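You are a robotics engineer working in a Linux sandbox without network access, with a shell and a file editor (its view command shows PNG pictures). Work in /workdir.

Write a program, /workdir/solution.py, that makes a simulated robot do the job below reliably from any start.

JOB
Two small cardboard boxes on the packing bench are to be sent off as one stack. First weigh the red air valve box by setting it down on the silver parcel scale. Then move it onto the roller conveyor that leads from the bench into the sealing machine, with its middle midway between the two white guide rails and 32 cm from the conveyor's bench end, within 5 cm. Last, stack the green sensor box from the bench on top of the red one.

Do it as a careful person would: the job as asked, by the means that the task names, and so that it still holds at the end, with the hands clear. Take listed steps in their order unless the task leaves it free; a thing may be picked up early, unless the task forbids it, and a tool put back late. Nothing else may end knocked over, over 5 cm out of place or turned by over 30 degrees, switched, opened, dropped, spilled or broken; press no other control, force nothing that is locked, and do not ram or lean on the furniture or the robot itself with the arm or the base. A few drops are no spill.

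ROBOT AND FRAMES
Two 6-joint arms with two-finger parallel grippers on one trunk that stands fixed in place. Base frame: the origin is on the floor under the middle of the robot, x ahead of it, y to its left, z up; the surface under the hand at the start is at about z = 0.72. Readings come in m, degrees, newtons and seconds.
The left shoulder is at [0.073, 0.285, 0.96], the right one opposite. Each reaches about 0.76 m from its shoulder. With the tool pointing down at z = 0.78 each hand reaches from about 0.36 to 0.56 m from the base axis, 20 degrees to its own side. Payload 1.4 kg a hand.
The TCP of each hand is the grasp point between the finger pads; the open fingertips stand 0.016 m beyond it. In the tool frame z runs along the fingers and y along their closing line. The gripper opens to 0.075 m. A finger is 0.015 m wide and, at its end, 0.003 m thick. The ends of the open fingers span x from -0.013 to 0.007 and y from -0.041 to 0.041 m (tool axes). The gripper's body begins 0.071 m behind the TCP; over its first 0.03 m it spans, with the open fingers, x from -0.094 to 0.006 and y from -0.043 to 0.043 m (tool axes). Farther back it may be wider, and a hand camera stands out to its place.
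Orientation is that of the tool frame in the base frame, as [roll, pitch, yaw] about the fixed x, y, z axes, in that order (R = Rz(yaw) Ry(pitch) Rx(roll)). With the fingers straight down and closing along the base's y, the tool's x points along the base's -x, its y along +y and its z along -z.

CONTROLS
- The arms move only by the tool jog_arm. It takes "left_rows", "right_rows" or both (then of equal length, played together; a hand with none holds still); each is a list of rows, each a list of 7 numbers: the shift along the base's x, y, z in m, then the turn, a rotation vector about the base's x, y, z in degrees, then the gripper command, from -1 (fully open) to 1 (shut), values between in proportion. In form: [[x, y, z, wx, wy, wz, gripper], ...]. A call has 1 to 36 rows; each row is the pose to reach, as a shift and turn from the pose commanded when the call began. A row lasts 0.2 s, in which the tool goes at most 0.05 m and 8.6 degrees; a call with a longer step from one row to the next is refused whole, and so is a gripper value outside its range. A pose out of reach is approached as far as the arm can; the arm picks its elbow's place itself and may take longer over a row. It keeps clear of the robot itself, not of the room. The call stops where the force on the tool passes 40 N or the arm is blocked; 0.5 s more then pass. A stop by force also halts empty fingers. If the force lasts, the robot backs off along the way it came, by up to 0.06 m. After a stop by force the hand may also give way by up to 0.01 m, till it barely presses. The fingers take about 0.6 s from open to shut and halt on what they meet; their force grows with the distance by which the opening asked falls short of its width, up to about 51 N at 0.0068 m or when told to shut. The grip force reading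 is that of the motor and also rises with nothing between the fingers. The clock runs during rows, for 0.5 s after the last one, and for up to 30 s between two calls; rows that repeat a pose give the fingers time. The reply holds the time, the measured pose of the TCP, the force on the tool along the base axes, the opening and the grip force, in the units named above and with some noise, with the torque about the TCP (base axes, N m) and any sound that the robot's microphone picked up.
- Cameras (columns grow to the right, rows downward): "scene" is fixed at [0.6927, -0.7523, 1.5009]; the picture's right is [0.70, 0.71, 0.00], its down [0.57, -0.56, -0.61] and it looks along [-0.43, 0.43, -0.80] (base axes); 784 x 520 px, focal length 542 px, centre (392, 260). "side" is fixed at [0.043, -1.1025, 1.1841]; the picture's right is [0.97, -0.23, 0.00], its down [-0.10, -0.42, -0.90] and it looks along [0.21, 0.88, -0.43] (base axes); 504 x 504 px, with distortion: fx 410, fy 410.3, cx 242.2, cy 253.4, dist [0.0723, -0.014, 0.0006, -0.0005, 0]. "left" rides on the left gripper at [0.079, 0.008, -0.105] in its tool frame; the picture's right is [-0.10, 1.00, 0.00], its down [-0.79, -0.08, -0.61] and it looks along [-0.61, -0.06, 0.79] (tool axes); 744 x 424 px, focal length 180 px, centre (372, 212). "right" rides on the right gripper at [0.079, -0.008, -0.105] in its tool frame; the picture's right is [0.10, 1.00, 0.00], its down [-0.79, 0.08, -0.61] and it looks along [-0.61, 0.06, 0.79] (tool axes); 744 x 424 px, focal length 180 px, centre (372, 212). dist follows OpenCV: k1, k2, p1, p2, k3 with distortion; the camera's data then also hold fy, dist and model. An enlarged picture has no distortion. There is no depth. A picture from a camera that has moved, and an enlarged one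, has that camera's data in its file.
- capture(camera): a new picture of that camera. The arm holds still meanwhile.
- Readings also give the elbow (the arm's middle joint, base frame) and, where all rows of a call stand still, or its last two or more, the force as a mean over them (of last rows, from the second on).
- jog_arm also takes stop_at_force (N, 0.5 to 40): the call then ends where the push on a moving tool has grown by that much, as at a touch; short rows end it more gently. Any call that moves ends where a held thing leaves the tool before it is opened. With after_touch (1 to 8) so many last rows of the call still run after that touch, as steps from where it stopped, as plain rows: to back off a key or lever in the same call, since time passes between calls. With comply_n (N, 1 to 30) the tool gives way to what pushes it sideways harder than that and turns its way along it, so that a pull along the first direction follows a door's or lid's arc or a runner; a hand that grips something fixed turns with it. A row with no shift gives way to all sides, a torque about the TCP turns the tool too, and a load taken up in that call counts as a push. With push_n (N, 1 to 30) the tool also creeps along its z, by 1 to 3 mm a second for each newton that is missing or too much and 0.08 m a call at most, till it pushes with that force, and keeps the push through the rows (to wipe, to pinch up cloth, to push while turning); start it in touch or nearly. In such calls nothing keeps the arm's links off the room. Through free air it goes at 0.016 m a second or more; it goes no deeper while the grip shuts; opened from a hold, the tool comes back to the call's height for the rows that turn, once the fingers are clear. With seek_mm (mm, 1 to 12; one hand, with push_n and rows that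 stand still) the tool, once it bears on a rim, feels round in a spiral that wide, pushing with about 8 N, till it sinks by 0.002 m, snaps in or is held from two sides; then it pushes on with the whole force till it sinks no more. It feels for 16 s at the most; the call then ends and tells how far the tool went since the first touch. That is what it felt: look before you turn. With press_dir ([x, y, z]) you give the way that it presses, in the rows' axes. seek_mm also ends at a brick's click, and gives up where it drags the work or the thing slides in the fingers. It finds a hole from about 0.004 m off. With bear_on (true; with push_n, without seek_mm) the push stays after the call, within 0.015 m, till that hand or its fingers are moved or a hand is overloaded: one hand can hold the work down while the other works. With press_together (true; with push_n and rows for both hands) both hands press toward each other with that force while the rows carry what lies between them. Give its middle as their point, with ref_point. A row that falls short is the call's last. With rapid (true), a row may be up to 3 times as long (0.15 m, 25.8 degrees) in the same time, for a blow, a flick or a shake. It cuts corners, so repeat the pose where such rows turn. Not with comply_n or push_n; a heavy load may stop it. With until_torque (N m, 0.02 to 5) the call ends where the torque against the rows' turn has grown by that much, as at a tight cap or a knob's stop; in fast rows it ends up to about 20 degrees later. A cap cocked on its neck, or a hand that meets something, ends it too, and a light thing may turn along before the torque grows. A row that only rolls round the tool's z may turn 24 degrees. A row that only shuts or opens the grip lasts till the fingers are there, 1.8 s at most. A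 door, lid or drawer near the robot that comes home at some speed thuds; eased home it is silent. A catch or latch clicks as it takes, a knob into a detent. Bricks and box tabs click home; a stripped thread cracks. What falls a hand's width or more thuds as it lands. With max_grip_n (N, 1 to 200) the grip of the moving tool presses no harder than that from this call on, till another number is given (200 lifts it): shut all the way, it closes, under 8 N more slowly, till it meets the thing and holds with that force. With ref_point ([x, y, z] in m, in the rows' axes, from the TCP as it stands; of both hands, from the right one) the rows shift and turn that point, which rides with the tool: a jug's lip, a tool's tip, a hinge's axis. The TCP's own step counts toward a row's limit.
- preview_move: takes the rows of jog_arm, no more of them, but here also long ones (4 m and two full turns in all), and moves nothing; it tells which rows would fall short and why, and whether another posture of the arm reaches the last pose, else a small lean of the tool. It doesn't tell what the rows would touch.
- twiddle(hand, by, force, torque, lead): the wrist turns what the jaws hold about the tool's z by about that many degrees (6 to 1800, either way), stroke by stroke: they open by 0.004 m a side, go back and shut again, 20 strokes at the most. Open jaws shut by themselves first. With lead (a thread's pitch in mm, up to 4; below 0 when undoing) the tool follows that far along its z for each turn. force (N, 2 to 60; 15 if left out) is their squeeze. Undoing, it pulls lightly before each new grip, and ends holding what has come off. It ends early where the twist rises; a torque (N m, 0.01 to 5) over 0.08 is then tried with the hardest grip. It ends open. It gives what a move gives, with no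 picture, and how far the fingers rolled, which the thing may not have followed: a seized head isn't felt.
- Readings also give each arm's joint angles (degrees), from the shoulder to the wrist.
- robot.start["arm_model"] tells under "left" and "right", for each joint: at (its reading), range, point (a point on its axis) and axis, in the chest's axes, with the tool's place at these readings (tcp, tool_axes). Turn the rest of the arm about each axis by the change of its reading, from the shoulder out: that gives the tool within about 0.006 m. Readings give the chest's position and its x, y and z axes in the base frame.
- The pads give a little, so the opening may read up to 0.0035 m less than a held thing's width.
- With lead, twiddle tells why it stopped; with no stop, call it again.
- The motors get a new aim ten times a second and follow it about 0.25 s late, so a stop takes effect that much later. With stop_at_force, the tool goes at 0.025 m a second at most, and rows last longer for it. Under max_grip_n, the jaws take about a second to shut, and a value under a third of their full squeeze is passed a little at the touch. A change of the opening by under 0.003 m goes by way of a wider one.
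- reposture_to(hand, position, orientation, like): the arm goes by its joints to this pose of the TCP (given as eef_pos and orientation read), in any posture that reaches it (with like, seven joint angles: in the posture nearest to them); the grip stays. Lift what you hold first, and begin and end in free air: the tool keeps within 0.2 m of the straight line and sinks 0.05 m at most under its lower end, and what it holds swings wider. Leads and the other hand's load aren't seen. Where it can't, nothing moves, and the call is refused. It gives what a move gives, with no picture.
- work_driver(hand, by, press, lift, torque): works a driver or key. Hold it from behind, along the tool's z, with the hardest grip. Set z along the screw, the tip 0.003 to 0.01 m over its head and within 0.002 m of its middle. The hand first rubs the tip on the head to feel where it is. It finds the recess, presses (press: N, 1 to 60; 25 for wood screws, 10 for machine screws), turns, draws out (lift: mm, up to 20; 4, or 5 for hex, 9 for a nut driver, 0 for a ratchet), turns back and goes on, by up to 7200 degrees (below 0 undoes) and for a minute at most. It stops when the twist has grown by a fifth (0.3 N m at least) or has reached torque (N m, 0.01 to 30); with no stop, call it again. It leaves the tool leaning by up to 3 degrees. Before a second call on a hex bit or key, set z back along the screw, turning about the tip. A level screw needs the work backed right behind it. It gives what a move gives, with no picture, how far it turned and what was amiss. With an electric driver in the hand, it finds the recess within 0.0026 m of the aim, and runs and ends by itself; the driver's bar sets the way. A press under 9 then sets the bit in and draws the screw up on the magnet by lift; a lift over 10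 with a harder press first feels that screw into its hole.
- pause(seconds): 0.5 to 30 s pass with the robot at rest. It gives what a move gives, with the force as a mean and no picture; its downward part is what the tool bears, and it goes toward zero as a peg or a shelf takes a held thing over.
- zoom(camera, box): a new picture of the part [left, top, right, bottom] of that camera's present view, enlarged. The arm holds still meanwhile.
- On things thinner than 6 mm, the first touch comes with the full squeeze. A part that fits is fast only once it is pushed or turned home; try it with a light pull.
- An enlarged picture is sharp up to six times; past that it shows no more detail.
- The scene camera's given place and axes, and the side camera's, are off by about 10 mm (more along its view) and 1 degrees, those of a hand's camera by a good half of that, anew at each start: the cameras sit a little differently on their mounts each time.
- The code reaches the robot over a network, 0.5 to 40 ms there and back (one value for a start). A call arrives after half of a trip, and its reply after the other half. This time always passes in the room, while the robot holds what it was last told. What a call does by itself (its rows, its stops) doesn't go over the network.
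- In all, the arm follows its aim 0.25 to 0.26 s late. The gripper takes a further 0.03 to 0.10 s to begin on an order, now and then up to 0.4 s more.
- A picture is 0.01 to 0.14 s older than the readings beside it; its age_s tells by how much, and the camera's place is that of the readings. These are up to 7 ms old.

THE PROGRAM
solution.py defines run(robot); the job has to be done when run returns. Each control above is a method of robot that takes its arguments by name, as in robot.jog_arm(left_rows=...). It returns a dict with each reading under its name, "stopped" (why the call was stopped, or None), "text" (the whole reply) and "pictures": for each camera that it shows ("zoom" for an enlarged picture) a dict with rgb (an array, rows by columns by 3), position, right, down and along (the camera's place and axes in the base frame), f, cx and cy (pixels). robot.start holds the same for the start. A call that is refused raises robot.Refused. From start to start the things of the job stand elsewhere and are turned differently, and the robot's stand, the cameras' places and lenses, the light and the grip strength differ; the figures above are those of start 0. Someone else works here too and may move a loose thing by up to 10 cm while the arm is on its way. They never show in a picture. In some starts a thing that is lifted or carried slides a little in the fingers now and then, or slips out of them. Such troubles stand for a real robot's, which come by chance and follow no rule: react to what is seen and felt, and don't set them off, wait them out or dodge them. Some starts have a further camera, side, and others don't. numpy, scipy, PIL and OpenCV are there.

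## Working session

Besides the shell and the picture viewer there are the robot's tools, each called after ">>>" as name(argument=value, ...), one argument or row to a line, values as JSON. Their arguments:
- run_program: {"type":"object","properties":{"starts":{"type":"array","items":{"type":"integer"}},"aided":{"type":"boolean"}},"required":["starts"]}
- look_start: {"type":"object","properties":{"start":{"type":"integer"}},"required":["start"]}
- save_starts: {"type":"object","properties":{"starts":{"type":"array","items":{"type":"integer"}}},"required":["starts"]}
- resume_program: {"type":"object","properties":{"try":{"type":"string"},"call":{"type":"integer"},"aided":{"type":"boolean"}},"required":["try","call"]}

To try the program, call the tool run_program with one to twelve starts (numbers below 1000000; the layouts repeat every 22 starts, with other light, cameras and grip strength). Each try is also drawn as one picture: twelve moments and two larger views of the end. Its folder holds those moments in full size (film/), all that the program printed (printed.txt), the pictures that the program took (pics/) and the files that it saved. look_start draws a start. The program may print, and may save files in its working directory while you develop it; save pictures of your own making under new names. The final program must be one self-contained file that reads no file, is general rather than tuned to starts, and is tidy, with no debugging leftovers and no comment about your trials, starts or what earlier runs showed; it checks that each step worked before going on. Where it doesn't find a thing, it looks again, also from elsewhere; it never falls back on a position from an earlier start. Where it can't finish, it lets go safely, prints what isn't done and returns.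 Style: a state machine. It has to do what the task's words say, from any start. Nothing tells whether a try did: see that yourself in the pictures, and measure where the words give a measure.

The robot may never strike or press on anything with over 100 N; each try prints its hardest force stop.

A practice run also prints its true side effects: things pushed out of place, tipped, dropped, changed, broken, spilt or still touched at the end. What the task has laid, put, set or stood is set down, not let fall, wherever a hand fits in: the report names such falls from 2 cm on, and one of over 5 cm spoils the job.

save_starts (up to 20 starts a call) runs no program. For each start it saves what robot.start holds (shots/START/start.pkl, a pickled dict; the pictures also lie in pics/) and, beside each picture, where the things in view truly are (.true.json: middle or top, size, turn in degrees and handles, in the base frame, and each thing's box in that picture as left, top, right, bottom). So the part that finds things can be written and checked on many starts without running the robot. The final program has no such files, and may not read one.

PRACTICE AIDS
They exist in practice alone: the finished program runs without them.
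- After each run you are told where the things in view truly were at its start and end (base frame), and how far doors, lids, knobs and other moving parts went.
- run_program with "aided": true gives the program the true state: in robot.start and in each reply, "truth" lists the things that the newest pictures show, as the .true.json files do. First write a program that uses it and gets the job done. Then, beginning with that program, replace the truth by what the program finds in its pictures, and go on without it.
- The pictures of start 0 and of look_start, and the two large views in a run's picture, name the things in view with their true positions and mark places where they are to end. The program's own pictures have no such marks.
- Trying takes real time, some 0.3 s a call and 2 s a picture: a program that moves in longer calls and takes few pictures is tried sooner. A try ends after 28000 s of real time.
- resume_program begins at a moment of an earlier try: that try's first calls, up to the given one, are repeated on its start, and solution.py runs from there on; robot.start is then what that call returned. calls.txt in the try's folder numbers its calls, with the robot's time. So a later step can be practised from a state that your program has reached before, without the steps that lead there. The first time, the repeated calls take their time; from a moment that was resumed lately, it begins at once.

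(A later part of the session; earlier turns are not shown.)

```bash
cd /workdir; cat src/k_job.py
```

```text
# ------------------------------------------------------------------------------- state machine

WORK_AREA, WORK_RADIUS = np.array([0.35, -0.15, BENCH_Z]), 0.62
SURE, LIKELY = 0.7, 0.45        # qualities of a sighting
HOVER, CLOSE = 0.095, 0.045     # heights of the hand above a grasp
CARRY = 0.042                   # height of a held box above its place
AWKWARD = 3.0                   # the cost of a grasp above which sliding the box is thought of
MAX_STEPS = 150


def name_of(thing):
    return getattr(thing, "name", thing)


class Job:
    """Each state is a method that does one step, checks it, and returns the next state."""

    def __init__(self, robot):
        self.robot, self.world = robot, World()
        self.arms = [Arm(robot, "right", 0), Arm(robot, "left", 30)]
        self.box = self.destination = None
        self.hold = None        # the planned pose of the tool in the box's frame
        self.held = None        # while the box is in the hand, its pose in the tool's frame
        self.drag = None        # the planned way to slide the box
        self.lost = None        # a thing that has gone missing, and its last pose
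        self.conveyor_checked = False
        self.visits = Counter()

    def run(self):
        state = self.search
        for _ in range(MAX_STEPS):
            self.visits[state.__name__] += 1
            try:
                state = state()
            except (Blocked, self.robot.Refused) as trouble:
                print(f"{state.__name__}: {trouble}")
                state = self.recover
            if state is None:
                return
        self.give_up()

    # States

    def search(self):
        """Looks for whatever is missing, from more and more places."""
        world = self.world
        best = {thing: NOT_SEEN for thing, pose in world.poses.items() if pose is None}
        for camera, view in self.viewpoints():
            for thing in [thing for thing in best if world.poses[thing] is None]:
                bench = best["scale"].pose if "scale" in best else world.poses["scale"]
                best[thing] = best_of([best[thing], self.find(thing, camera, view, bench)])
                if best[thing].quality > (LIKELY if thing == "conveyor" else SURE):
                    world.poses[thing] = world.settled(thing, best[thing].pose)
            if all(pose is not None for pose in world.poses.values()):
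                break
        for thing, sighting in best.items():
            if sighting.quality < LIKELY:
                print(f"The {name_of(thing)} is nowhere to be seen.")
                return self.give_up
            world.poses[thing] = world.settled(thing, sighting.pose)
        if self.held is not None:
            return self.carry
        return self.choose if self.conveyor_checked else self.check_conveyor

    def look_again(self):
        """Looks for a thing that has just gone missing around its last place."""
        thing, last = self.lost
        view = self.survey(last.p)
        sighting = self.find_near(thing, view, last.p, 0.25)
        if sighting.quality < SURE:
            return self.search
        self.note(thing, sighting.pose, view)
        return self.choose if self.held is None else self.carry

    def check_conveyor(self):
        """Measures the conveyor with a hand camera, which sees both rails."""
        world, rough, best = self.world, self.world.poses["conveyor"], NOT_SEEN
        for along, length in ((-0.15, 0.2), (-0.05, 0.1), (-0.25, 0.28)):
            spot = rough.apply(along * X)
            arm = self.use(min(self.arms, key=lambda arm: flat_distance(arm.linkage.base, spot)))
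            away = flat_distance(arm.linkage.base, spot) - length
            self.travel(arm.stretched(heading(spot - arm.linkage.base), np.clip(away, 0.24, 0.4), 0.96))
            view = arm.look()
            sighting = refine_conveyor(view, rough)
            if sighting.quality > max(best.quality, 0.55):
                pose = arm.learn(sighting.pose, view)
                pose = pose.turned(turn(Z * np.clip(wrap(rough.yaw - pose.yaw), -4, 4)), arm.reading.p)
                best = Sighting(Pose.level(*pose.p[:2], ROLLER_Z, pose.yaw), sighting.quality)
            if best.quality > SURE:
                break
        if best is not NOT_SEEN:
            world.poses["conveyor"] = best.pose
            shift = (best.pose.p - rough.p) * [1, 1, 0]
            for thing in (RED, GREEN, "scale") if np.linalg.norm(shift) < 0.045 else ():
                world.poses[thing] = world.poses[thing].shifted(shift)
        elif self.visits["check_conveyor"] == 1:
            world.poses["conveyor"] = None
            return self.search
        self.conveyor_checked = True
        return self.choose

    def choose(self):
        """Decides which box is to go where next."""
        world = self.world
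        for box in (RED, GREEN):
            world.note_clear_place(box)
        if not world.weighed:
            self.box, self.destination = RED, "scale"
        elif world.red_on_goal() and world.green_on_red():
            return self.finish
        elif world.red_on_goal():
            self.box, self.destination = GREEN, RED
        elif flat_distance(world.poses[GREEN].p, world.goal) < 0.1:
            self.box, self.destination = GREEN, "bench"
        else:
            self.box, self.destination = RED, "conveyor"
        return self.approach

    def approach(self):
        """Brings a hand above the box, until the box is seen where the plan expects it."""
        world, box = self.world, self.box
        expected, obstacles = world.poses[box], world.obstacles(box)
        targets = world.targets(self.arms, box, self.destination)
        pick = plan_pick(self.arms, box, expected, targets, obstacles)
        if pick.cost > AWKWARD and self.visits["draw_nearer"] < 5:
            self.drag = plan_drag(self.arms, box, expected, *world.shifts(self.arms, box, targets), obstacles)
            if self.drag.cost < pick.cost:
                return self.after_look(self.survey(expected.p), self.draw_nearer)
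        if not np.isfinite(pick.cost):
            return self.after_look(self.survey(expected.p), self.give_up)
        self.hold, arm = pick.hold, self.use(pick.arm)
        self.travel(arm.within_reach(raised(expected @ self.hold, HOVER)))
        return self.after_look(arm.look(), self.grasp)

    def draw_nearer(self):
        """Hooks a box that cannot be gripped where it lies, and slides it to a better place."""
        world, box, arm = self.world, self.box, self.use(self.drag.arm)
        hook, stroke = self.drag.hook, self.drag.shift / np.ceil(np.linalg.norm(self.drag.shift) / 0.04)
        arm.set_grip(1, max_grip_n=GRIP_FORCE)
        self.travel(arm.within_reach(hook.shifted(world.poses[box].p + 0.055 * Z)))
        for above in (0.04, 0.02):
            arm.follow([arm.within_reach(hook.shifted(world.poses[box].p + above * Z), 0.001)], 0.01, 0.004)
            if not self.is_in_place(box, arm.look()):
                break
        else:
            start = world.poses[box].p
            arm.lower(arm.within_reach(hook.shifted(start - 0.008 * Z), 0.001))
            for _ in range(6):
                arm.follow([arm.pose.shifted(stroke)], 0.007, 0.03)
                world.poses[box] = world.poses[box].shifted(stroke * 0.8)
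                follows = self.is_in_place(box, arm.look())
                if not follows or np.linalg.norm(start + self.drag.shift - world.poses[box].p) < 0.025:
                    break
        arm.follow([arm.within_reach(arm.pose.shifted(0.07 * Z))], 0.015)
        arm.set_grip(-1)
        return self.after_look(self.survey(world.poses[box].p), self.choose)

    def grasp(self):
        """Lowers the open fingers around the box, shuts them, and lifts it."""
        world, box, arm = self.world, self.box, self.arm
        for height, options in ((CLOSE, {}), (0.0, {"stop_at_force": GUARD_FORCE})):
            tool = raised(world.poses[box] @ self.hold, height)
            arm.follow([arm.within_reach(tool, 0.001)], 0.015, 0.0025, **options)
            if not self.is_in_place(box, arm.look()):
                self.withdraw()
                return self.after_look(arm.look(), self.choose)
        arm.set_grip(1, max_grip_n=GRIP_FORCE)
        if not self.is_gripping():
            raise Blocked(f"the fingers missed the {box.name}")
        self.held = arm.pose.inverse() @ world.poses[box]
        self.held.p[1] = 0
        self.withdraw()
        self.sight_held(arm.look())
        return self.carry

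    def carry(self):
        """Takes the box toward its place, and looks at that place from beside it."""
        world, arm = self.world, self.arm
        target, support = self.pick_target()
        if target is None:
            return self.give_up
        if support in ("scale", RED):
            self.travel(self.lookout(target))
            view = arm.look()
            self.sight_held(view)
            if not self.sight(support, view):
                return self.lose(support)
            if support is RED and not world.red_on_goal():
                self.destination = "bench"
        return self.set_down

    def set_down(self):
        """Lowers the box onto its place and lets go."""
        world, box, arm = self.world, self.box, self.arm
        for attempt in range(3):
            target, support = self.pick_target()
            if target is None:
                return self.give_up
            above = arm.within_reach((target @ self.held.inverse()).shifted(CARRY * Z))
            if attempt and arm.pose.is_near(above, 0.02, 10):
                break
            self.travel(above)
            view = arm.look()
            self.sight_held(view)
            if not self.confirm(support, view) and self.visits["doubt"] < 2:
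                self.visits["doubt"] += 1
                return self.carry
        tool = target @ self.held.inverse()
        arm.follow([arm.within_reach(tool.shifted(0.014 * Z), 0.001)], 0.012, 0.003)
        arm.lower(tool.shifted(-0.005 * Z))
        if not arm.pose.is_near(tool, 0.018, 8):
            raise Blocked(f"the {box.name} did not come down on its place")
        self.let_go()
        return self.check_placing

    def check_placing(self):
        """Sees where the box has come to rest; on the scale it is left time to be weighed."""
        world, box, arm = self.world, self.box, self.arm
        arm.wait(2.0 if self.destination == "scale" else 0.5)
        view = arm.look()
        if not self.sight(box, view):
            return self.lose(box)
        if self.destination == "scale" and world.red_on_scale():
            print("The red box is weighed.")
            world.weighed = True
        if self.destination == "conveyor" and world.rests_on(RED, world.goal, 0.035):
            world.delivered = world.poses[RED].p - RED.half[2] * Z
        return self.choose

    def recover(self):
        """After a stopped move: finds out whether the box is still in the hand, and backs off."""
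        if self.visits["recover"] > 12:
            return self.give_up
        if self.held is not None and not self.is_gripping():
            print(f"The {self.box.name} has left the hand.")
            self.world.poses[self.box], self.held = self.arm.pose @ self.held, None
            self.arm.set_grip(-1)
            return self.lose(self.box)
        if self.held is None:
            self.arm.set_grip(-1)
        if self.arm.pose.p[2] < BENCH_Z + HOVER:
            self.withdraw()
        if any(pose is None for pose in self.world.poses.values()):
            return self.search
        return self.choose if self.held is None else self.carry

    def finish(self):
        """Makes sure that the stack stands as it should, and takes the hands away."""
        world, view = self.world, self.arm.look()
        for box in (GREEN, RED):
            if not self.sight(box, view) and self.visits["finish"] == 1:
                return self.lose(box)
        if not (world.red_on_goal() and world.green_on_red(0.02)):
            return self.choose
        self.park(self.arm)
        print("Done: the red box is weighed and lies on the conveyor, with the green box on top.")
        return None

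    def give_up(self):
        """Sets down what the hand holds, takes the hand away and tells what is not done."""
        world, arm = self.world, self.arm
        try:
            if self.held is not None:
                pose = arm.pose @ self.held
                drop = pose.apply(self.box.corners)[:, 2].min() - world.floor(self.box, pose.p)
                arm.lower(arm.pose.shifted(-(drop + 0.005) * Z))
                self.let_go()
            self.park(arm)
        except (Blocked, self.robot.Refused) as trouble:
            print(f"give_up: {trouble}")
        delivered = all(world.poses[thing] is not None for thing in (RED, "conveyor")) and world.red_on_goal()
        stacked = delivered and world.poses[GREEN] is not None and world.green_on_red()
        steps = {"weighing the red box": world.weighed, "setting it on the conveyor": delivered,
                 "stacking the green box on it": stacked}
        print("Not done:", "; ".join(step for step, done in steps.items() if not done) or "the last check")
        return None

    def after_look(self, view, state):
        """That state, if a view shows the box where it is expected; else the state that sees to it."""
        expected = self.world.poses[self.box]
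        if not self.sight(self.box, view):
            return self.lose(self.box)
        return state if self.world.poses[self.box].is_near(expected, 0.02, 12) else self.choose

    def lose(self, thing):
        self.lost, self.world.poses[thing] = (thing, self.world.poses[thing]), None
        return self.look_again

    # Looking

    def viewpoints(self):
        """Views from the fixed cameras, again with the arms out of their way, then from the hands."""
        fixed = [camera for camera in ("scene", "side") if camera in self.robot.start["pictures"]]
        for again in (False, True):
            for camera in fixed:
                yield camera, View(self.robot.capture(camera=camera)["pictures"][camera])
            yield self.arm.hand, self.hand_view()
            if not again and self.held is None:
                for arm in self.arms:
                    self.park(arm)
        for arm in self.arms if self.held is None else [self.arm]:
            for direction in (0, -45, -85, 35) if arm.hand == "right" else (0, -40, 35):
                self.use(arm)
                self.travel(arm.stretched(direction if direction > -80 else -75, 0.3, 0.96))
                yield arm.hand, self.hand_view()

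    def survey(self, place):
        """A hand's view of a place from above and from the shoulder's side."""
        if self.held is None:
            self.use(min(self.arms, key=lambda arm: flat_distance(arm.linkage.base, place)))
        arm, away = self.arm, place - self.arm.linkage.base
        length = np.hypot(*away[:2]) - 0.06
        self.travel(arm.within_reach(arm.stretched(heading(away), max(length, 0.22), 0.89,
                                                   np.interp(length, (0.4, 0.6), (0, 35)))))
        return self.hand_view()

    def hand_view(self):
        view = self.arm.look()
        if self.held is not None:
            view.hide((self.arm.pose @ self.held).apply(self.box.corners))
        return view

    def find(self, thing, camera, view, bench):
        """The best sighting of a thing anywhere in a view, checked enlarged if it is doubtful."""
        if thing == "conveyor":
            return NOT_SEEN if bench is None else find_conveyor(view, WORK_AREA - 0.1 * Y, 0.55, bench.p)
        sighting = self.find_near(thing, view, WORK_AREA, WORK_RADIUS)
        if 0.2 < sighting.quality <= SURE:
            middle = view.project(sighting.pose.p)
            half = (0.17 if thing == "scale" else 0.11) * view.f / view.depth(sighting.pose.p)
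            box = np.clip([middle - half, middle + half], 0, view.size).astype(int).ravel().tolist()
            zoom = View(self.robot.zoom(camera=camera, box=box)["pictures"]["zoom"], like=view)
            sighting = self.find_near(thing, zoom, sighting.pose.p, 0.05)
        return sighting

    def find_near(self, thing, view, near, within):
        if thing == "scale":
            return find_scale(view, near, within)
        finder = BoxFinder(thing, view)
        floor = self.world.floor(thing, near) if within < 0.3 else BENCH_Z
        upright = finder.search(floor, near, within)
        if upright.quality > SURE:
            return upright
        tumbled = finder.search(floor, near, within, RESTING_TURNS[1:])
        return tumbled if tumbled.quality > upright.quality + 0.1 else upright

    def sight(self, thing, view):
        """Finds a thing again in a hand's view, at or near its last place; tells whether it did."""
        world, last = self.world, self.world.poses[thing]
        if thing is RED and self.held is None and world.green_on_red(0.05):
            view.hide(world.poses[GREEN].apply(GREEN.corners))
        sighting = refine_scale(view, last) if thing == "scale" else BoxFinder(thing, view).refine(last)
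        if sighting.quality < SURE:
            sighting = best_of([sighting, self.find_near(thing, view, last.p, 0.16)])
        if sighting.quality > LIKELY:
            self.note(thing, sighting.pose, view)
        return sighting.quality > LIKELY

    def is_in_place(self, box, view):
        expected = self.world.poses[box]
        return self.sight(box, view) and self.world.poses[box].is_near(expected, 0.02, 15)

    def note(self, thing, pose, view):
        """Keeps the pose in which a hand's view shows a thing at rest."""
        if thing == "scale":
            self.world.poses[thing] = self.world.settled(thing, self.arm.learn(pose, view))
        else:
            self.world.poses[thing] = self.arm.learn(pose, view, self.world.settled(thing, pose).p[2])

    def sight_held(self, view):
        """Finds the box between the fingers, and hides it from what else is sought in the view."""
        if not self.is_gripping():
            raise Blocked("the hand is empty")
        tool = self.arm.pose
        sighting = BoxFinder(self.box, view).in_hand(tool, tool @ self.held)
        if sighting.quality > 0.35:
            self.held = tool.inverse() @ sighting.pose
        view.hide((tool @ self.held).apply(self.box.corners))

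    def confirm(self, support, view):
        """Refines the pose of a support from above it; tells whether it is still there."""
        if support == "bench":
            return True
        last = self.world.poses[support]
        if support == "conveyor":
            sighting, point = refine_conveyor(view, last, roughly=False), GOAL
        elif support == "scale":
            sighting, point = refine_scale(view, last), PAN
        else:
            sighting, point = BoxFinder(RED, view).refine(last), np.zeros(3)
        self.last_confirm = sighting
        shift = (sighting.pose.apply(point) - last.apply(point)) * [1, 1, 0]
        agrees = sighting.quality > 0.35 and np.linalg.norm(shift) < 0.022
        if agrees and support is RED:
            self.world.poses[RED] = self.arm.learn(sighting.pose, view, last.p[2])
        elif agrees:
            self.world.poses[support] = last.shifted(shift)
        return agrees or support == "conveyor"

    def is_gripping(self):
        return 0.035 < self.arm.opening < 0.068

    # Moving

    def use(self, arm):
        """Makes an arm the working one, with the other out of its way."""
        for other in self.arms:
            if other is not arm:
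                self.park(other)
        self.arm = arm
        return arm

    def park(self, arm):
        if not arm.pose.is_near(arm.parking, 0.03, 15):
            self.travel(arm.parking, arm)

    def outline(self):
        """Points of the hand and of what it holds, in the tool's frame."""
        if self.held is None:
            return HAND if self.arm.grip < 0 else SHUT_HAND
        return np.vstack([HAND, self.held.apply(footprint(self.box.half))])

    def travel(self, end, arm=None):
        """Swings the hand to a pose, as high above the known things as it takes."""
        arm = arm or self.arm
        start, obstacles = arm.pose, self.world.obstacles(self.box if self.held else None)
        for lift in np.arange(0, 0.15, 0.02):
            height = max(start.p[2], end.p[2]) + lift
            first, last = (arm.within_reach(pose.shifted((height - pose.p[2]) * Z))
                           for pose in (start, end))
            path = arm.sweep(first, last)
            if clearance(Pose.stack(path), self.outline() - 0.015 * start.R[2], obstacles).min() > 0.015:
                break
        arm.follow([first, *path, end], 0.03 if self.held else 0.04)

    def withdraw(self):
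        """Lifts the hand clear of the box, or the box clear of what it lay on."""
        arm, tool = self.arm, self.arm.pose
        if self.held is None:
            path = [raised(tool, CLOSE), raised(tool, HOVER)]
        else:
            path = [tool.shifted(CARRY * Z)]
        arm.follow([arm.within_reach(pose, 0.001) for pose in path], 0.015)

    def let_go(self):
        self.world.poses[self.box], self.held = self.arm.pose @ self.held, None
        self.arm.set_grip(-1)
        self.withdraw()

    def pick_target(self):
        """The best place for the box as it is held now, and what that place is on."""
        world, box = self.world, self.box
        targets = world.targets(self.arms, box, self.destination).both_ways()
        costs = placing_costs(self.arm, Pose.stack([self.held.inverse()]), targets, world.obstacles(box))[:, 0]
        tools = targets.poses @ self.held.inverse()
        way = np.abs(self.arm.linkage.solve(tools)[0] - self.arm.linkage.solve(self.arm.reading)[0])
        costs += np.minimum(way.max(axis=-1), 100) / 300 + np.minimum(np.linalg.norm(tools.p - self.arm.reading.p, axis=1), 0.1)
        if not np.isfinite(costs.min()):
            return None, None
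        target = targets.poses[costs.argmin()]
        return target, "bench" if abs(target.p[2] - box.half[2] - BENCH_Z) < 1e-6 else self.destination

    def lookout(self, target):
        """A pose from which the place for the held box shows beside that box."""
        arm, tool = self.arm, target @ self.held.inverse()
        aside = 0.15 if self.destination == "scale" else 0.11
        options = [arm.within_reach(tool.shifted(CARRY * Z + side * aside * target.R[:, 1]))
                   for side in (-1, 1)]
        return min(options, key=lambda pose: flat_distance(pose.p, arm.reading.p)
                   + flat_distance(pose.p, arm.linkage.base) / 2 + (
            clearance(Pose.stack([pose]), self.outline(), self.world.obstacles(self.box))[0] < 0.02
            or arm.spare(pose) < 0))


def run(robot):
    Job(robot).run()
```

```bash
cd /workdir; cat src/a_geometry.py src/b_view.py src/c_box.py
```

```text
"""Weigh the red box, set it on the conveyor and stack the green box on it.

The program is a state machine (class Job).  Fixed cameras give a first idea of where things
are; every grasp and every placing is then aimed with the camera of the hand that does it.
Lengths are in metres and angles in degrees, in the base frame unless said otherwise.
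"""
import itertools
from collections import Counter
from dataclasses import dataclass

import cv2
import numpy as np
from scipy import ndimage
from scipy.spatial.transform import Rotation

X, Y, Z = np.eye(3)
BENCH_Z = 0.722


# ------------------------------------------------------------------------------------ geometry

def unit(v):
    return np.asarray(v, float) / np.linalg.norm(v)


def turn(rotvec):
    """Rotation matrices of rotation vectors in degrees."""
    matrices = Rotation.from_rotvec(np.reshape(rotvec, (-1, 3)), degrees=True).as_matrix()
    return matrices.reshape(np.shape(rotvec) + (3,))


def rotated(R, v):
    return (R @ v[..., None])[..., 0]


def rotvec(R):
    return Rotation.from_matrix(R).as_rotvec(degrees=True)


def angle_between(a, b):
    return np.degrees(np.arccos(np.clip(unit(a) @ unit(b), -1, 1)))


def shortest_turn(a, b):
    """The smallest rotation that takes direction a to direction b."""
    axis = np.cross(a, b)
    if np.linalg.norm(axis) < 1e-9:
        return np.eye(3)
    return turn(unit(axis) * angle_between(a, b))


def heading(v):
    v = np.asarray(v)
    return np.degrees(np.arctan2(v[..., 1], v[..., 0]))


def wrap(angle, period=360.0):
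    return (angle + period / 2) % period - period / 2


def flat_distance(a, b):
    return float(np.hypot(a[0] - b[0], a[1] - b[1]))


class Pose:
    """A place p and a rotation R, or arrays of them."""

    def __init__(self, p, R):
        self.p, self.R = np.array(p, float), np.array(R, float)

    @staticmethod
    def level(x, y, z, yaw):
        return Pose([x, y, z], turn(Z * yaw))

    @staticmethod
    def stack(poses):
        return Pose([pose.p for pose in poses], [pose.R for pose in poses])

    def __getitem__(self, index):
        return Pose(self.p[index], self.R[index])

    def __matmul__(self, other):
        return Pose(self.p + rotated(self.R, other.p), self.R @ other.R)

    def inverse(self):
        return Pose(-self.R.T @ self.p, self.R.T)

    def apply(self, points):
        spread = self.p[..., None, :] if self.p.ndim > 1 else self.p
        return np.asarray(points) @ np.swapaxes(self.R, -1, -2) + spread

    def shifted(self, step):
        return Pose(self.p + step, self.R)

    def turned(self, R, about):
        return Pose(about + R @ (self.p - about), R @ self.R)

    @property
    def yaw(self):
        return heading(self.R[..., 0])

    @property
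    def lean(self):
        return angle_between(self.R[:, 2], Z)

    def is_near(self, other, length, angle):
        return (np.linalg.norm(self.p - other.p) < length
                and np.linalg.norm(rotvec(self.R @ other.R.T)) < angle)


HOME = Pose.level(0, 0, 0, 0)
HALF_TURN = Pose.level(0, 0, 0, 180)


def levelling(pose):
    """The smallest rotation that stands one of a pose's axes upright."""
    return shortest_turn(max(np.vstack([pose.R.T, -pose.R.T]), key=lambda axis: axis[2]), Z)


def rectangle(centre, half_a, half_b):
    centre, a, b = (np.asarray(v, float) for v in (centre, half_a, half_b))
    return np.array([centre - a - b, centre + a - b, centre + a + b, centre - a + b])


# ------------------------------------------------------------------------------------ pictures

class View:
    """A picture without distortion or colour cast, and the pinhole camera that took it."""

    def __init__(self, picture, like=None):
        rgb = np.asarray(picture["rgb"], np.float32)
        self.f, self.centre = picture["f"], np.array([picture["cx"], picture["cy"]]) - 0.5
        if picture.get("dist") is not None:
            ideal = np.array([[self.f, 0, self.centre[0]], [0, self.f, self.centre[1]], [0, 0, 1]])
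            real = ideal.copy()
            real[1, 1] = picture.get("fy", self.f)
            rgb = cv2.undistort(rgb, real, np.asarray(picture["dist"], float), None, ideal)
        few = rgb[::4, ::4].reshape(-1, 3)
        neutral = few[(np.ptp(few, axis=1) < 0.25 * few.max(axis=1)) & (few.max(axis=1) < 245)]
        self.cast = like.cast if like else neutral.mean(axis=0) if len(neutral) > 100 else np.ones(3)
        self.rgb = rgb * (self.cast.mean() / self.cast).astype(np.float32)
        self.grey = self.rgb.mean(axis=2)
        self.size = np.array(rgb.shape[1::-1])
        self.hidden = np.zeros(self.grey.shape, bool)
        self.doubt = 0.003, 0.7     # how far heights and tilts may seem off in this view
        axes = np.array([picture["right"], picture["down"], picture["along"]], float).T
        self.camera = Pose(picture["position"], Rotation.from_matrix(axes).as_matrix())

    def depth(self, points):
        return (np.asarray(points) - self.camera.p) @ self.camera.R[:, 2]

    def project(self, points):
        local = (np.asarray(points) - self.camera.p) @ self.camera.R
        return self.centre + self.f * local[..., :2] / np.maximum(local[..., 2:], 1e-3)

    def rays(self, pixels):
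        flat = (np.asarray(pixels, float) - self.centre) / self.f
        return np.concatenate([flat, np.ones_like(flat[..., :1])], axis=-1) @ self.camera.R.T

    def on_plane(self, pixel, z):
        """Where the ray of a pixel comes down to height z, or None."""
        ray = self.rays(pixel)
        if ray[2] > -0.05 or z >= self.camera.p[2]:
            return None
        return self.camera.p + ray * (z - self.camera.p[2]) / ray[2]

    def shows(self, points, margin=0):
        pixels = self.project(points)
        inside = np.all((pixels >= margin) & (pixels <= self.size - 1 - margin), axis=-1)
        return inside & (self.depth(points) > 0.02)

    @staticmethod
    def sample(image, pixels):
        """Values of an image at a two-dimensional array of pixels."""
        pixels = np.clip(pixels, -1e4, 1e4).astype(np.float32)
        return cv2.remap(image, pixels, None, cv2.INTER_LINEAR, borderMode=cv2.BORDER_REPLICATE)

    def plan(self, frame, radius, cell):
        """The picture laid onto a square in a frame's xy plane, and the cells that are seen."""
        ticks = np.arange(-round(radius / cell), round(radius / cell) + 1) * cell
        x, y = np.meshgrid(ticks, ticks)
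        points = frame.apply(np.stack([x, y, 0 * x], axis=-1))
        pixels = self.project(points)
        seen = self.shows(points, 2) & (self.sample(self.hidden.astype(np.float32), pixels) < 0.5)
        blur = np.clip(0.4 * cell * self.f / np.linalg.norm(frame.p - self.camera.p), 0.3, 5)
        return self.sample(cv2.GaussianBlur(self.rgb, (0, 0), blur), pixels), seen

    def sees(self, points, margin):
        """Which points lie in the picture and are not hidden."""
        u, v = np.clip(np.rint(self.project(points)), 0, self.size - 1).astype(int).T
        return self.shows(points, margin) & ~self.hidden[v, u]

    def hide(self, points):
        """Marks the pixels behind a convex body as hidden."""
        pixels = np.clip(self.project(points), -5e3, 5e3).astype(np.int32)
        mask = cv2.fillConvexPoly(np.zeros(self.grey.shape, np.uint8), cv2.convexHull(pixels), 1)
        self.hidden = self.hidden | (cv2.dilate(mask, np.ones((7, 7), np.uint8)) > 0)


def find_edges(image, pixels, outward, reach, kind="drop", width=2):
    """Along each outward direction, the offset and strength of the best drop, step or valley."""
    offsets = np.arange(-(reach + width), reach + width + 0.25, 0.5)
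    along = outward[:, ::-1] * [1, -1]
    line = pixels[:, None] + offsets[None, :, None] * outward[:, None]
    profile = sum(View.sample(image, line + side * along[:, None]) for side in (-1, 0, 1)) / 3
    taps = np.arange(-2 * width, 2 * width + 1) / 2
    bell = np.exp(-2 * (taps / width) ** 2)
    kernel = bell.mean() - bell if kind == "valley" else -taps * bell
    drop = ndimage.correlate1d(profile, 2 * kernel / np.abs(kernel).sum(), axis=1, mode="nearest")
    drop = np.abs(drop) if kind == "step" else drop
    liking = np.where(np.abs(offsets) <= reach, 1 - 0.4 * (offsets / reach) ** 2, 0)
    best = np.clip(np.argmax(drop * liking, axis=1), 1, len(offsets) - 2)
    before, peak, after = (drop[np.arange(len(best)), best + k] for k in (-1, 0, 1))
    fine = np.clip((after - before) / np.maximum(2 * (2 * peak - before - after), 1e-6), -1, 1)
    return offsets[best] + fine / 2, peak


NO_EDGES = np.zeros((0, 3)), np.zeros((0, 2)), np.zeros(0), np.zeros(0)


def fit_edges(view, pose, measure, reaches, prior):
    """Move a pose until its model's edges lie on the picture's.

    measure(pose, reach) yields model points, outward directions in the picture, the offsets at
    which the edges were seen and weights.  prior(pose) gives residuals in standard deviations.
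    Returns the pose and the share of the edge points that agree with it.
    """
    def nudged(pose, step):
        return Pose(pose.p + step[:3] / 1000, turn(step[3:]) @ pose.R)

    agreement = 0.0
    for reach in reaches:
        points, outward, offsets, weights = map(np.concatenate, zip(*measure(pose, reach), NO_EDGES))
        if np.count_nonzero(weights) < 10:
            return pose, 0.0
        seen = np.sum(view.project(pose.apply(points)) * outward, axis=1) + offsets

        def errors(pose):
            edge = np.sum(view.project(pose.apply(points)) * outward, axis=1) - seen
            return np.concatenate([edge, prior(pose)])

        for spread in (reach / 2, reach / 4, max(reach / 8, 0.5)):
            error = errors(pose)
            slope = np.array([errors(nudged(pose, d)) - error for d in np.eye(6) * 0.05]).T / 0.05
            weight = np.ones(len(error))
            weight[:len(seen)] = weights / (1 + (error[:len(seen)] / spread) ** 2) / (2 * spread) ** 2
            normal = slope.T @ (slope * weight[:, None]) + 1e-4 * np.eye(6)
            pose = nudged(pose, -np.linalg.solve(normal, slope.T @ (weight * error)))
        agreement = np.mean((np.abs(errors(pose)[:len(seen)]) < 1.5) & (weights > 0.1))
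    return pose, float(agreement)


def outline_points(view, pose, corners, spacing):
    """Points along the outline of a convex model polygon, and their outward directions."""
    pixels = view.project(pose.apply(corners))
    points, outward = [], []
    for i in range(len(corners)):
        side = pixels[i] - pixels[i - 1]
        length = np.linalg.norm(side)
        if length < 1.5:
            continue
        normal = np.array([side[1], -side[0]]) / length
        normal *= np.sign(normal @ (pixels[i] - pixels.mean(axis=0))) or 1
        count = int(np.clip(length / spacing, 1, 40))
        for share in (np.arange(count) + 1) / (count + 1):
            points.append(corners[i - 1] + share * (corners[i] - corners[i - 1]))
            outward.append(normal)
    return np.array(points).reshape(-1, 3), np.array(outward).reshape(-1, 2)


def edges_across(view, pose, points, normals, reach, kind, image=None, width=2):
    """Measures the edges at model points, given the normals that lie in the model's surface."""
    keep = view.sees(pose.apply(points), 4)
    points, normals = points[keep], normals[keep]
    if not keep.any():
        return NO_EDGES
    pixels = view.project(pose.apply(points))
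    along = view.project(pose.apply(points + 0.002 * np.cross(normals, Z))) - pixels
    outward = along[:, ::-1] * [1, -1] / np.linalg.norm(along, axis=1, keepdims=True)
    beyond = view.project(pose.apply(points + 0.002 * normals)) - pixels
    outward *= np.sign(np.sum(outward * beyond, axis=1, keepdims=True))
    image = view.grey if image is None else image
    offsets, strength = find_edges(image, pixels, outward, reach, kind, width)
    return points, outward, offsets, np.clip((strength - 2) / 10, 0, 1)


def line_points(start, end, normal, count):
    return np.linspace(start, end, count), np.tile(np.asarray(normal, float), (count, 1))


def resting_prior(view, guess):
    """Holds a pose to the height and the tilt of a guess, and leaves the rest free."""
    up, (height_doubt, tilt_doubt) = guess.R[2], view.doubt
    return lambda pose: np.append(np.degrees((pose.R @ up)[:2]) / tilt_doubt,
                                  (pose.p[2] - guess.p[2]) / height_doubt)


@dataclass
class Sighting:
    pose: Pose
    quality: float      # 0 to 1: how well the model matches the picture


NOT_SEEN = Sighting(None, 0.0)


def best_of(sightings):
    return max(sightings, key=lambda sighting: sighting.quality, default=NOT_SEEN)


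# --------------------------------------------------------------------------------------- boxes

WHITE, COLOUR = 1, 2
RESTING_TURNS = [np.eye(3), turn(X * 90), turn(X * -90), turn(X * 180), turn(Y * 90), turn(Y * -90)]


class Box:
    """A white box with coloured ends and a coloured band along its top and each side."""

    def __init__(self, name, size, channel, top_band):
        self.name, self.size, self.channel = name, np.array(size), channel
        a, b, c = self.half = self.size / 2
        self.corners = np.array(list(itertools.product((-a, a), (-b, b), (-c, c))))
        band, side = top_band * b, 0.3 * c
        self.patches = [
            (COLOUR, Z, rectangle([0, b - band, c], a * X, band * Y)),
            (WHITE, Z, rectangle([0, -band, c], a * X, (b - band) * Y)),
            (WHITE, -Z, rectangle([0, 0, -c], a * X, b * Y))]
        for s in (-1, 1):
            self.patches += [
                (COLOUR, s * X, rectangle([s * a, 0, 0], b * Y, c * Z)),
                (COLOUR, s * Y, rectangle([0, s * b, c - side], a * X, side * Z)),
                (WHITE, s * Y, rectangle([0, s * b, -side], a * X, (c - side) * Z))]

    def height(self, R):
        return float(np.abs(R[2]) @ self.size)

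    def resting(self, pose):
        """The box's frame with z up and x along the longer level side, and its half sizes there."""
        up = np.argmax(np.abs(pose.R[2]))
        x, z = pose.R[:, 1 if up == 0 else 0], pose.R[:, up] * np.sign(pose.R[2, up])
        frame = Pose(pose.p, np.array([x, np.cross(z, x), z]).T)
        return frame, np.abs(frame.R.T @ pose.R) @ self.half

    def chroma(self, view):
        """How strongly each pixel has the box's colour, and how much it takes to be sure of that."""
        r, g, b = cv2.split(cv2.GaussianBlur(view.rgb, (0, 0), 0.6))
        if self.channel == "red":
            return np.maximum(r - g - np.abs(g - b), 0), np.minimum(0.17 * (r + g) + 4, 45)
        return np.maximum(np.minimum(g - r, 1.6 * (g - b)), 0), np.minimum(0.11 * (r + g) + 4, 19)

    def facing(self, view, pose):
        eye = pose.inverse().apply(view.camera.p)
        return [patch for patch in self.patches if patch[1] @ (eye - patch[2][0]) > 0]

    def draw(self, view, pose, shape, corner=(0, 0), scale=1.0):
        """The labels WHITE and COLOUR in a window of the picture."""
        labels = np.zeros(shape, np.uint8)
        for label, _, corners in sorted(self.facing(view, pose), key=lambda patch: patch[0]):
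            pixels = (view.project(pose.apply(corners)) - corner + 0.5) * scale - 0.5
            cv2.fillConvexPoly(labels, (np.clip(pixels, -2e4, 2e4) * 16).astype(np.int32), label,
                               shift=4)
        return labels


class BoxFinder:
    """Finds the pose of one box in one view."""

    def __init__(self, box, view):
        self.box, self.view = box, view
        self.hidden = view.hidden
        self.chroma, sure = box.chroma(view)
        self.mask, self.tinted = (      # white lettering pales a band or cuts holes in it
            ndimage.binary_fill_holes(ndimage.binary_closing(self.chroma > least, np.ones((3, 3))))
            & ~self.hidden for least in (sure, 0.3 * sure))

    def overlap(self, pose):
        pixels = self.view.project(pose.apply(self.box.corners))
        pad = 0.15 * np.ptp(pixels, axis=0).max()
        low = np.clip(pixels.min(axis=0) - pad, 0, self.view.size).astype(int)
        high = np.clip(pixels.max(axis=0) + pad, 0, self.view.size).astype(int)
        if min(high - low) < 4:
            return 0.0
        step = max(1, int(max(high - low) / 120))
        window = np.s_[low[1]:high[1]:step, low[0]:high[0]:step]
        seen = self.mask[window]
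        drawn = self.box.draw(self.view, pose, seen.shape, low - (step - 1) / 2, 1 / step) == COLOUR
        drawn &= ~self.hidden[window]
        common = np.count_nonzero(drawn & self.tinted[window])
        return min(common, 3 * np.count_nonzero(drawn & seen)) / max(np.count_nonzero(drawn | seen), 1)

    def measure(self, pose, reach):
        view = self.view
        labels = self.box.draw(view, pose, self.mask.shape)
        for label, _, corners in self.box.facing(view, pose):
            points, outward = outline_points(view, pose, corners, 4)
            keep = view.shows(pose.apply(points), 4)
            points, outward = points[keep], outward[keep]
            pixels = view.project(pose.apply(points))
            u, v = np.rint(pixels + 2 * outward).astype(int).T
            keep = (labels[v, u] < label) & ~self.hidden[v, u]
            if not keep.any():
                continue
            points, outward, pixels = points[keep], outward[keep], pixels[keep]
            if label == COLOUR:
                offsets, drop = find_edges(self.chroma, pixels, outward, reach)
                weights = np.clip((drop - 3) / 12, 0, 1)
            else:
                offsets, drop = find_edges(view.grey, pixels, outward, min(reach, 4), "step")
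                weights = np.clip((drop - 2) / 12, 0, 1) * (0.5 if reach <= 4 else 0.11)
            yield points, outward, offsets, weights

    def refine(self, pose, prior=None):
        prior = prior or resting_prior(self.view, pose)
        extent = np.ptp(self.view.project(pose.apply(self.box.corners)), axis=0).max()
        reaches = [max(share * extent, 3) for share in (0.12, 0.08, 0.05, 0.03, 0.02)] + [3]
        pose, agreement = fit_edges(self.view, pose, self.measure, reaches, prior)
        return Sighting(pose, self.overlap(pose) * agreement)

    def blobs(self, z, near, within):
        """Pixel centres of the groups of coloured spots that may belong to the box."""
        count, _, stats, centres = cv2.connectedComponentsWithStats(self.mask.astype(np.uint8))
        spots = []
        for i in range(1, count):
            place = self.view.on_plane(centres[i], z)
            if place is not None and flat_distance(place, near) < within:
                area = stats[i, cv2.CC_STAT_AREA] * (self.view.depth(place) / self.view.f) ** 2
                if 1e-4 < area < 0.08:
                    spots.append((stats[i, cv2.CC_STAT_AREA], centres[i], place))
        groups = []
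        for area, centre, place in sorted(spots, key=lambda spot: -spot[0]):
            for group in groups:
                if flat_distance(place, group[0][2]) < 0.7 * self.box.size[0]:
                    group.append((area, centre, place))
                    break
            else:
                groups.append([(area, centre, place)])
        return [np.average([s[1] for s in g], 0, [s[0] for s in g]) for g in groups[:5]]

    def guesses(self, pixel, floor, rest):
        """The best poses, by overlap, of a box that rests on a floor and shows at a pixel."""
        view, z = self.view, floor + self.box.height(rest) / 2
        first = view.on_plane(pixel, z)
        scale = min(1.0, 36 * view.depth(first) / (view.f * self.box.size[0]))
        corner = pixel - 56 / scale
        shrink = np.array([[scale, 0, 0], [0, scale, 0]])
        shrink[:, 2] = (0.5 - corner) * scale - 0.5
        seen, visible = (cv2.warpAffine(cv2.blur(image.astype(np.float32), (int(1 / scale),) * 2),
                                        shrink, (112, 112)) for image in (self.mask, ~self.hidden))
        ranked = []
        for yaw in range(0, 360, 10):
            pose, score = Pose(first, turn(Z * yaw) @ rest), 0.0
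            for slack in (20, 8):
                drawn = self.box.draw(view, pose, seen.shape, corner, scale) == COLOUR
                drawn = drawn[slack:-slack, slack:-slack].astype(np.float32)
                common = cv2.matchTemplate(seen, drawn, cv2.TM_CCORR)
                either = cv2.matchTemplate(visible, drawn, cv2.TM_CCORR) + seen.sum() - common
                _, score, _, shift = cv2.minMaxLoc(common / np.maximum(either, 1))
                place = view.on_plane(view.project(pose.p) + (np.array(shift) - slack) / scale, z)
                pose = pose if place is None else Pose(place, pose.R)
            ranked.append((score, pose))
        peaks = [r for i, r in enumerate(ranked)
                 if r[0] >= max(ranked[i - 1][0], ranked[(i + 1) % len(ranked)][0], 0.15)]
        return [pose for _, pose in sorted(peaks, key=lambda r: -r[0])[:4]]

    def search(self, floor, near, within, rests=RESTING_TURNS[:1]):
        """The best sighting of the box at rest near a place."""
        return best_of(self.refine(guess)
                       for pixel in self.blobs(floor + self.box.half[2], near, within) for rest in rests
                       if self.view.on_plane(pixel, floor + self.box.height(rest) / 2) is not None
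                       for guess in self.guesses(pixel, floor, rest))

    def in_hand(self, tool, expected):
        """The best sighting of the box between the pads, where it may have slid or swung."""
        def between_pads(pose):
            held = tool.inverse() @ pose
            return np.array([held.p[1] / 0.002, *np.degrees(held.R @ across)[[0, 2]] / 1.5,
                             *(pose.p - expected.p) / 0.02])

        across = np.rint(expected.R.T @ tool.R[:, 1])
        sighting = self.refine(expected, between_pads)
        if sighting.quality > 0.7:
            return sighting
        slid = [expected.turned(turn(tool.R[:, 1] * angle), tool.p).shifted(tool.R @ [x, 0, z])
                for angle in range(-45, 46, 15) for x in np.arange(-0.03, 0.031, 0.01)
                for z in np.arange(-0.01, 0.031, 0.01)]
        likely = sorted(slid, key=self.overlap)[-6:]
        return best_of([sighting] + [self.refine(pose, between_pads) for pose in likely])


RED = Box("red box", (0.13, 0.06, 0.05), "red", 0.41)
GREEN = Box("green box", (0.09, 0.055, 0.04), "green", 0.43)
```

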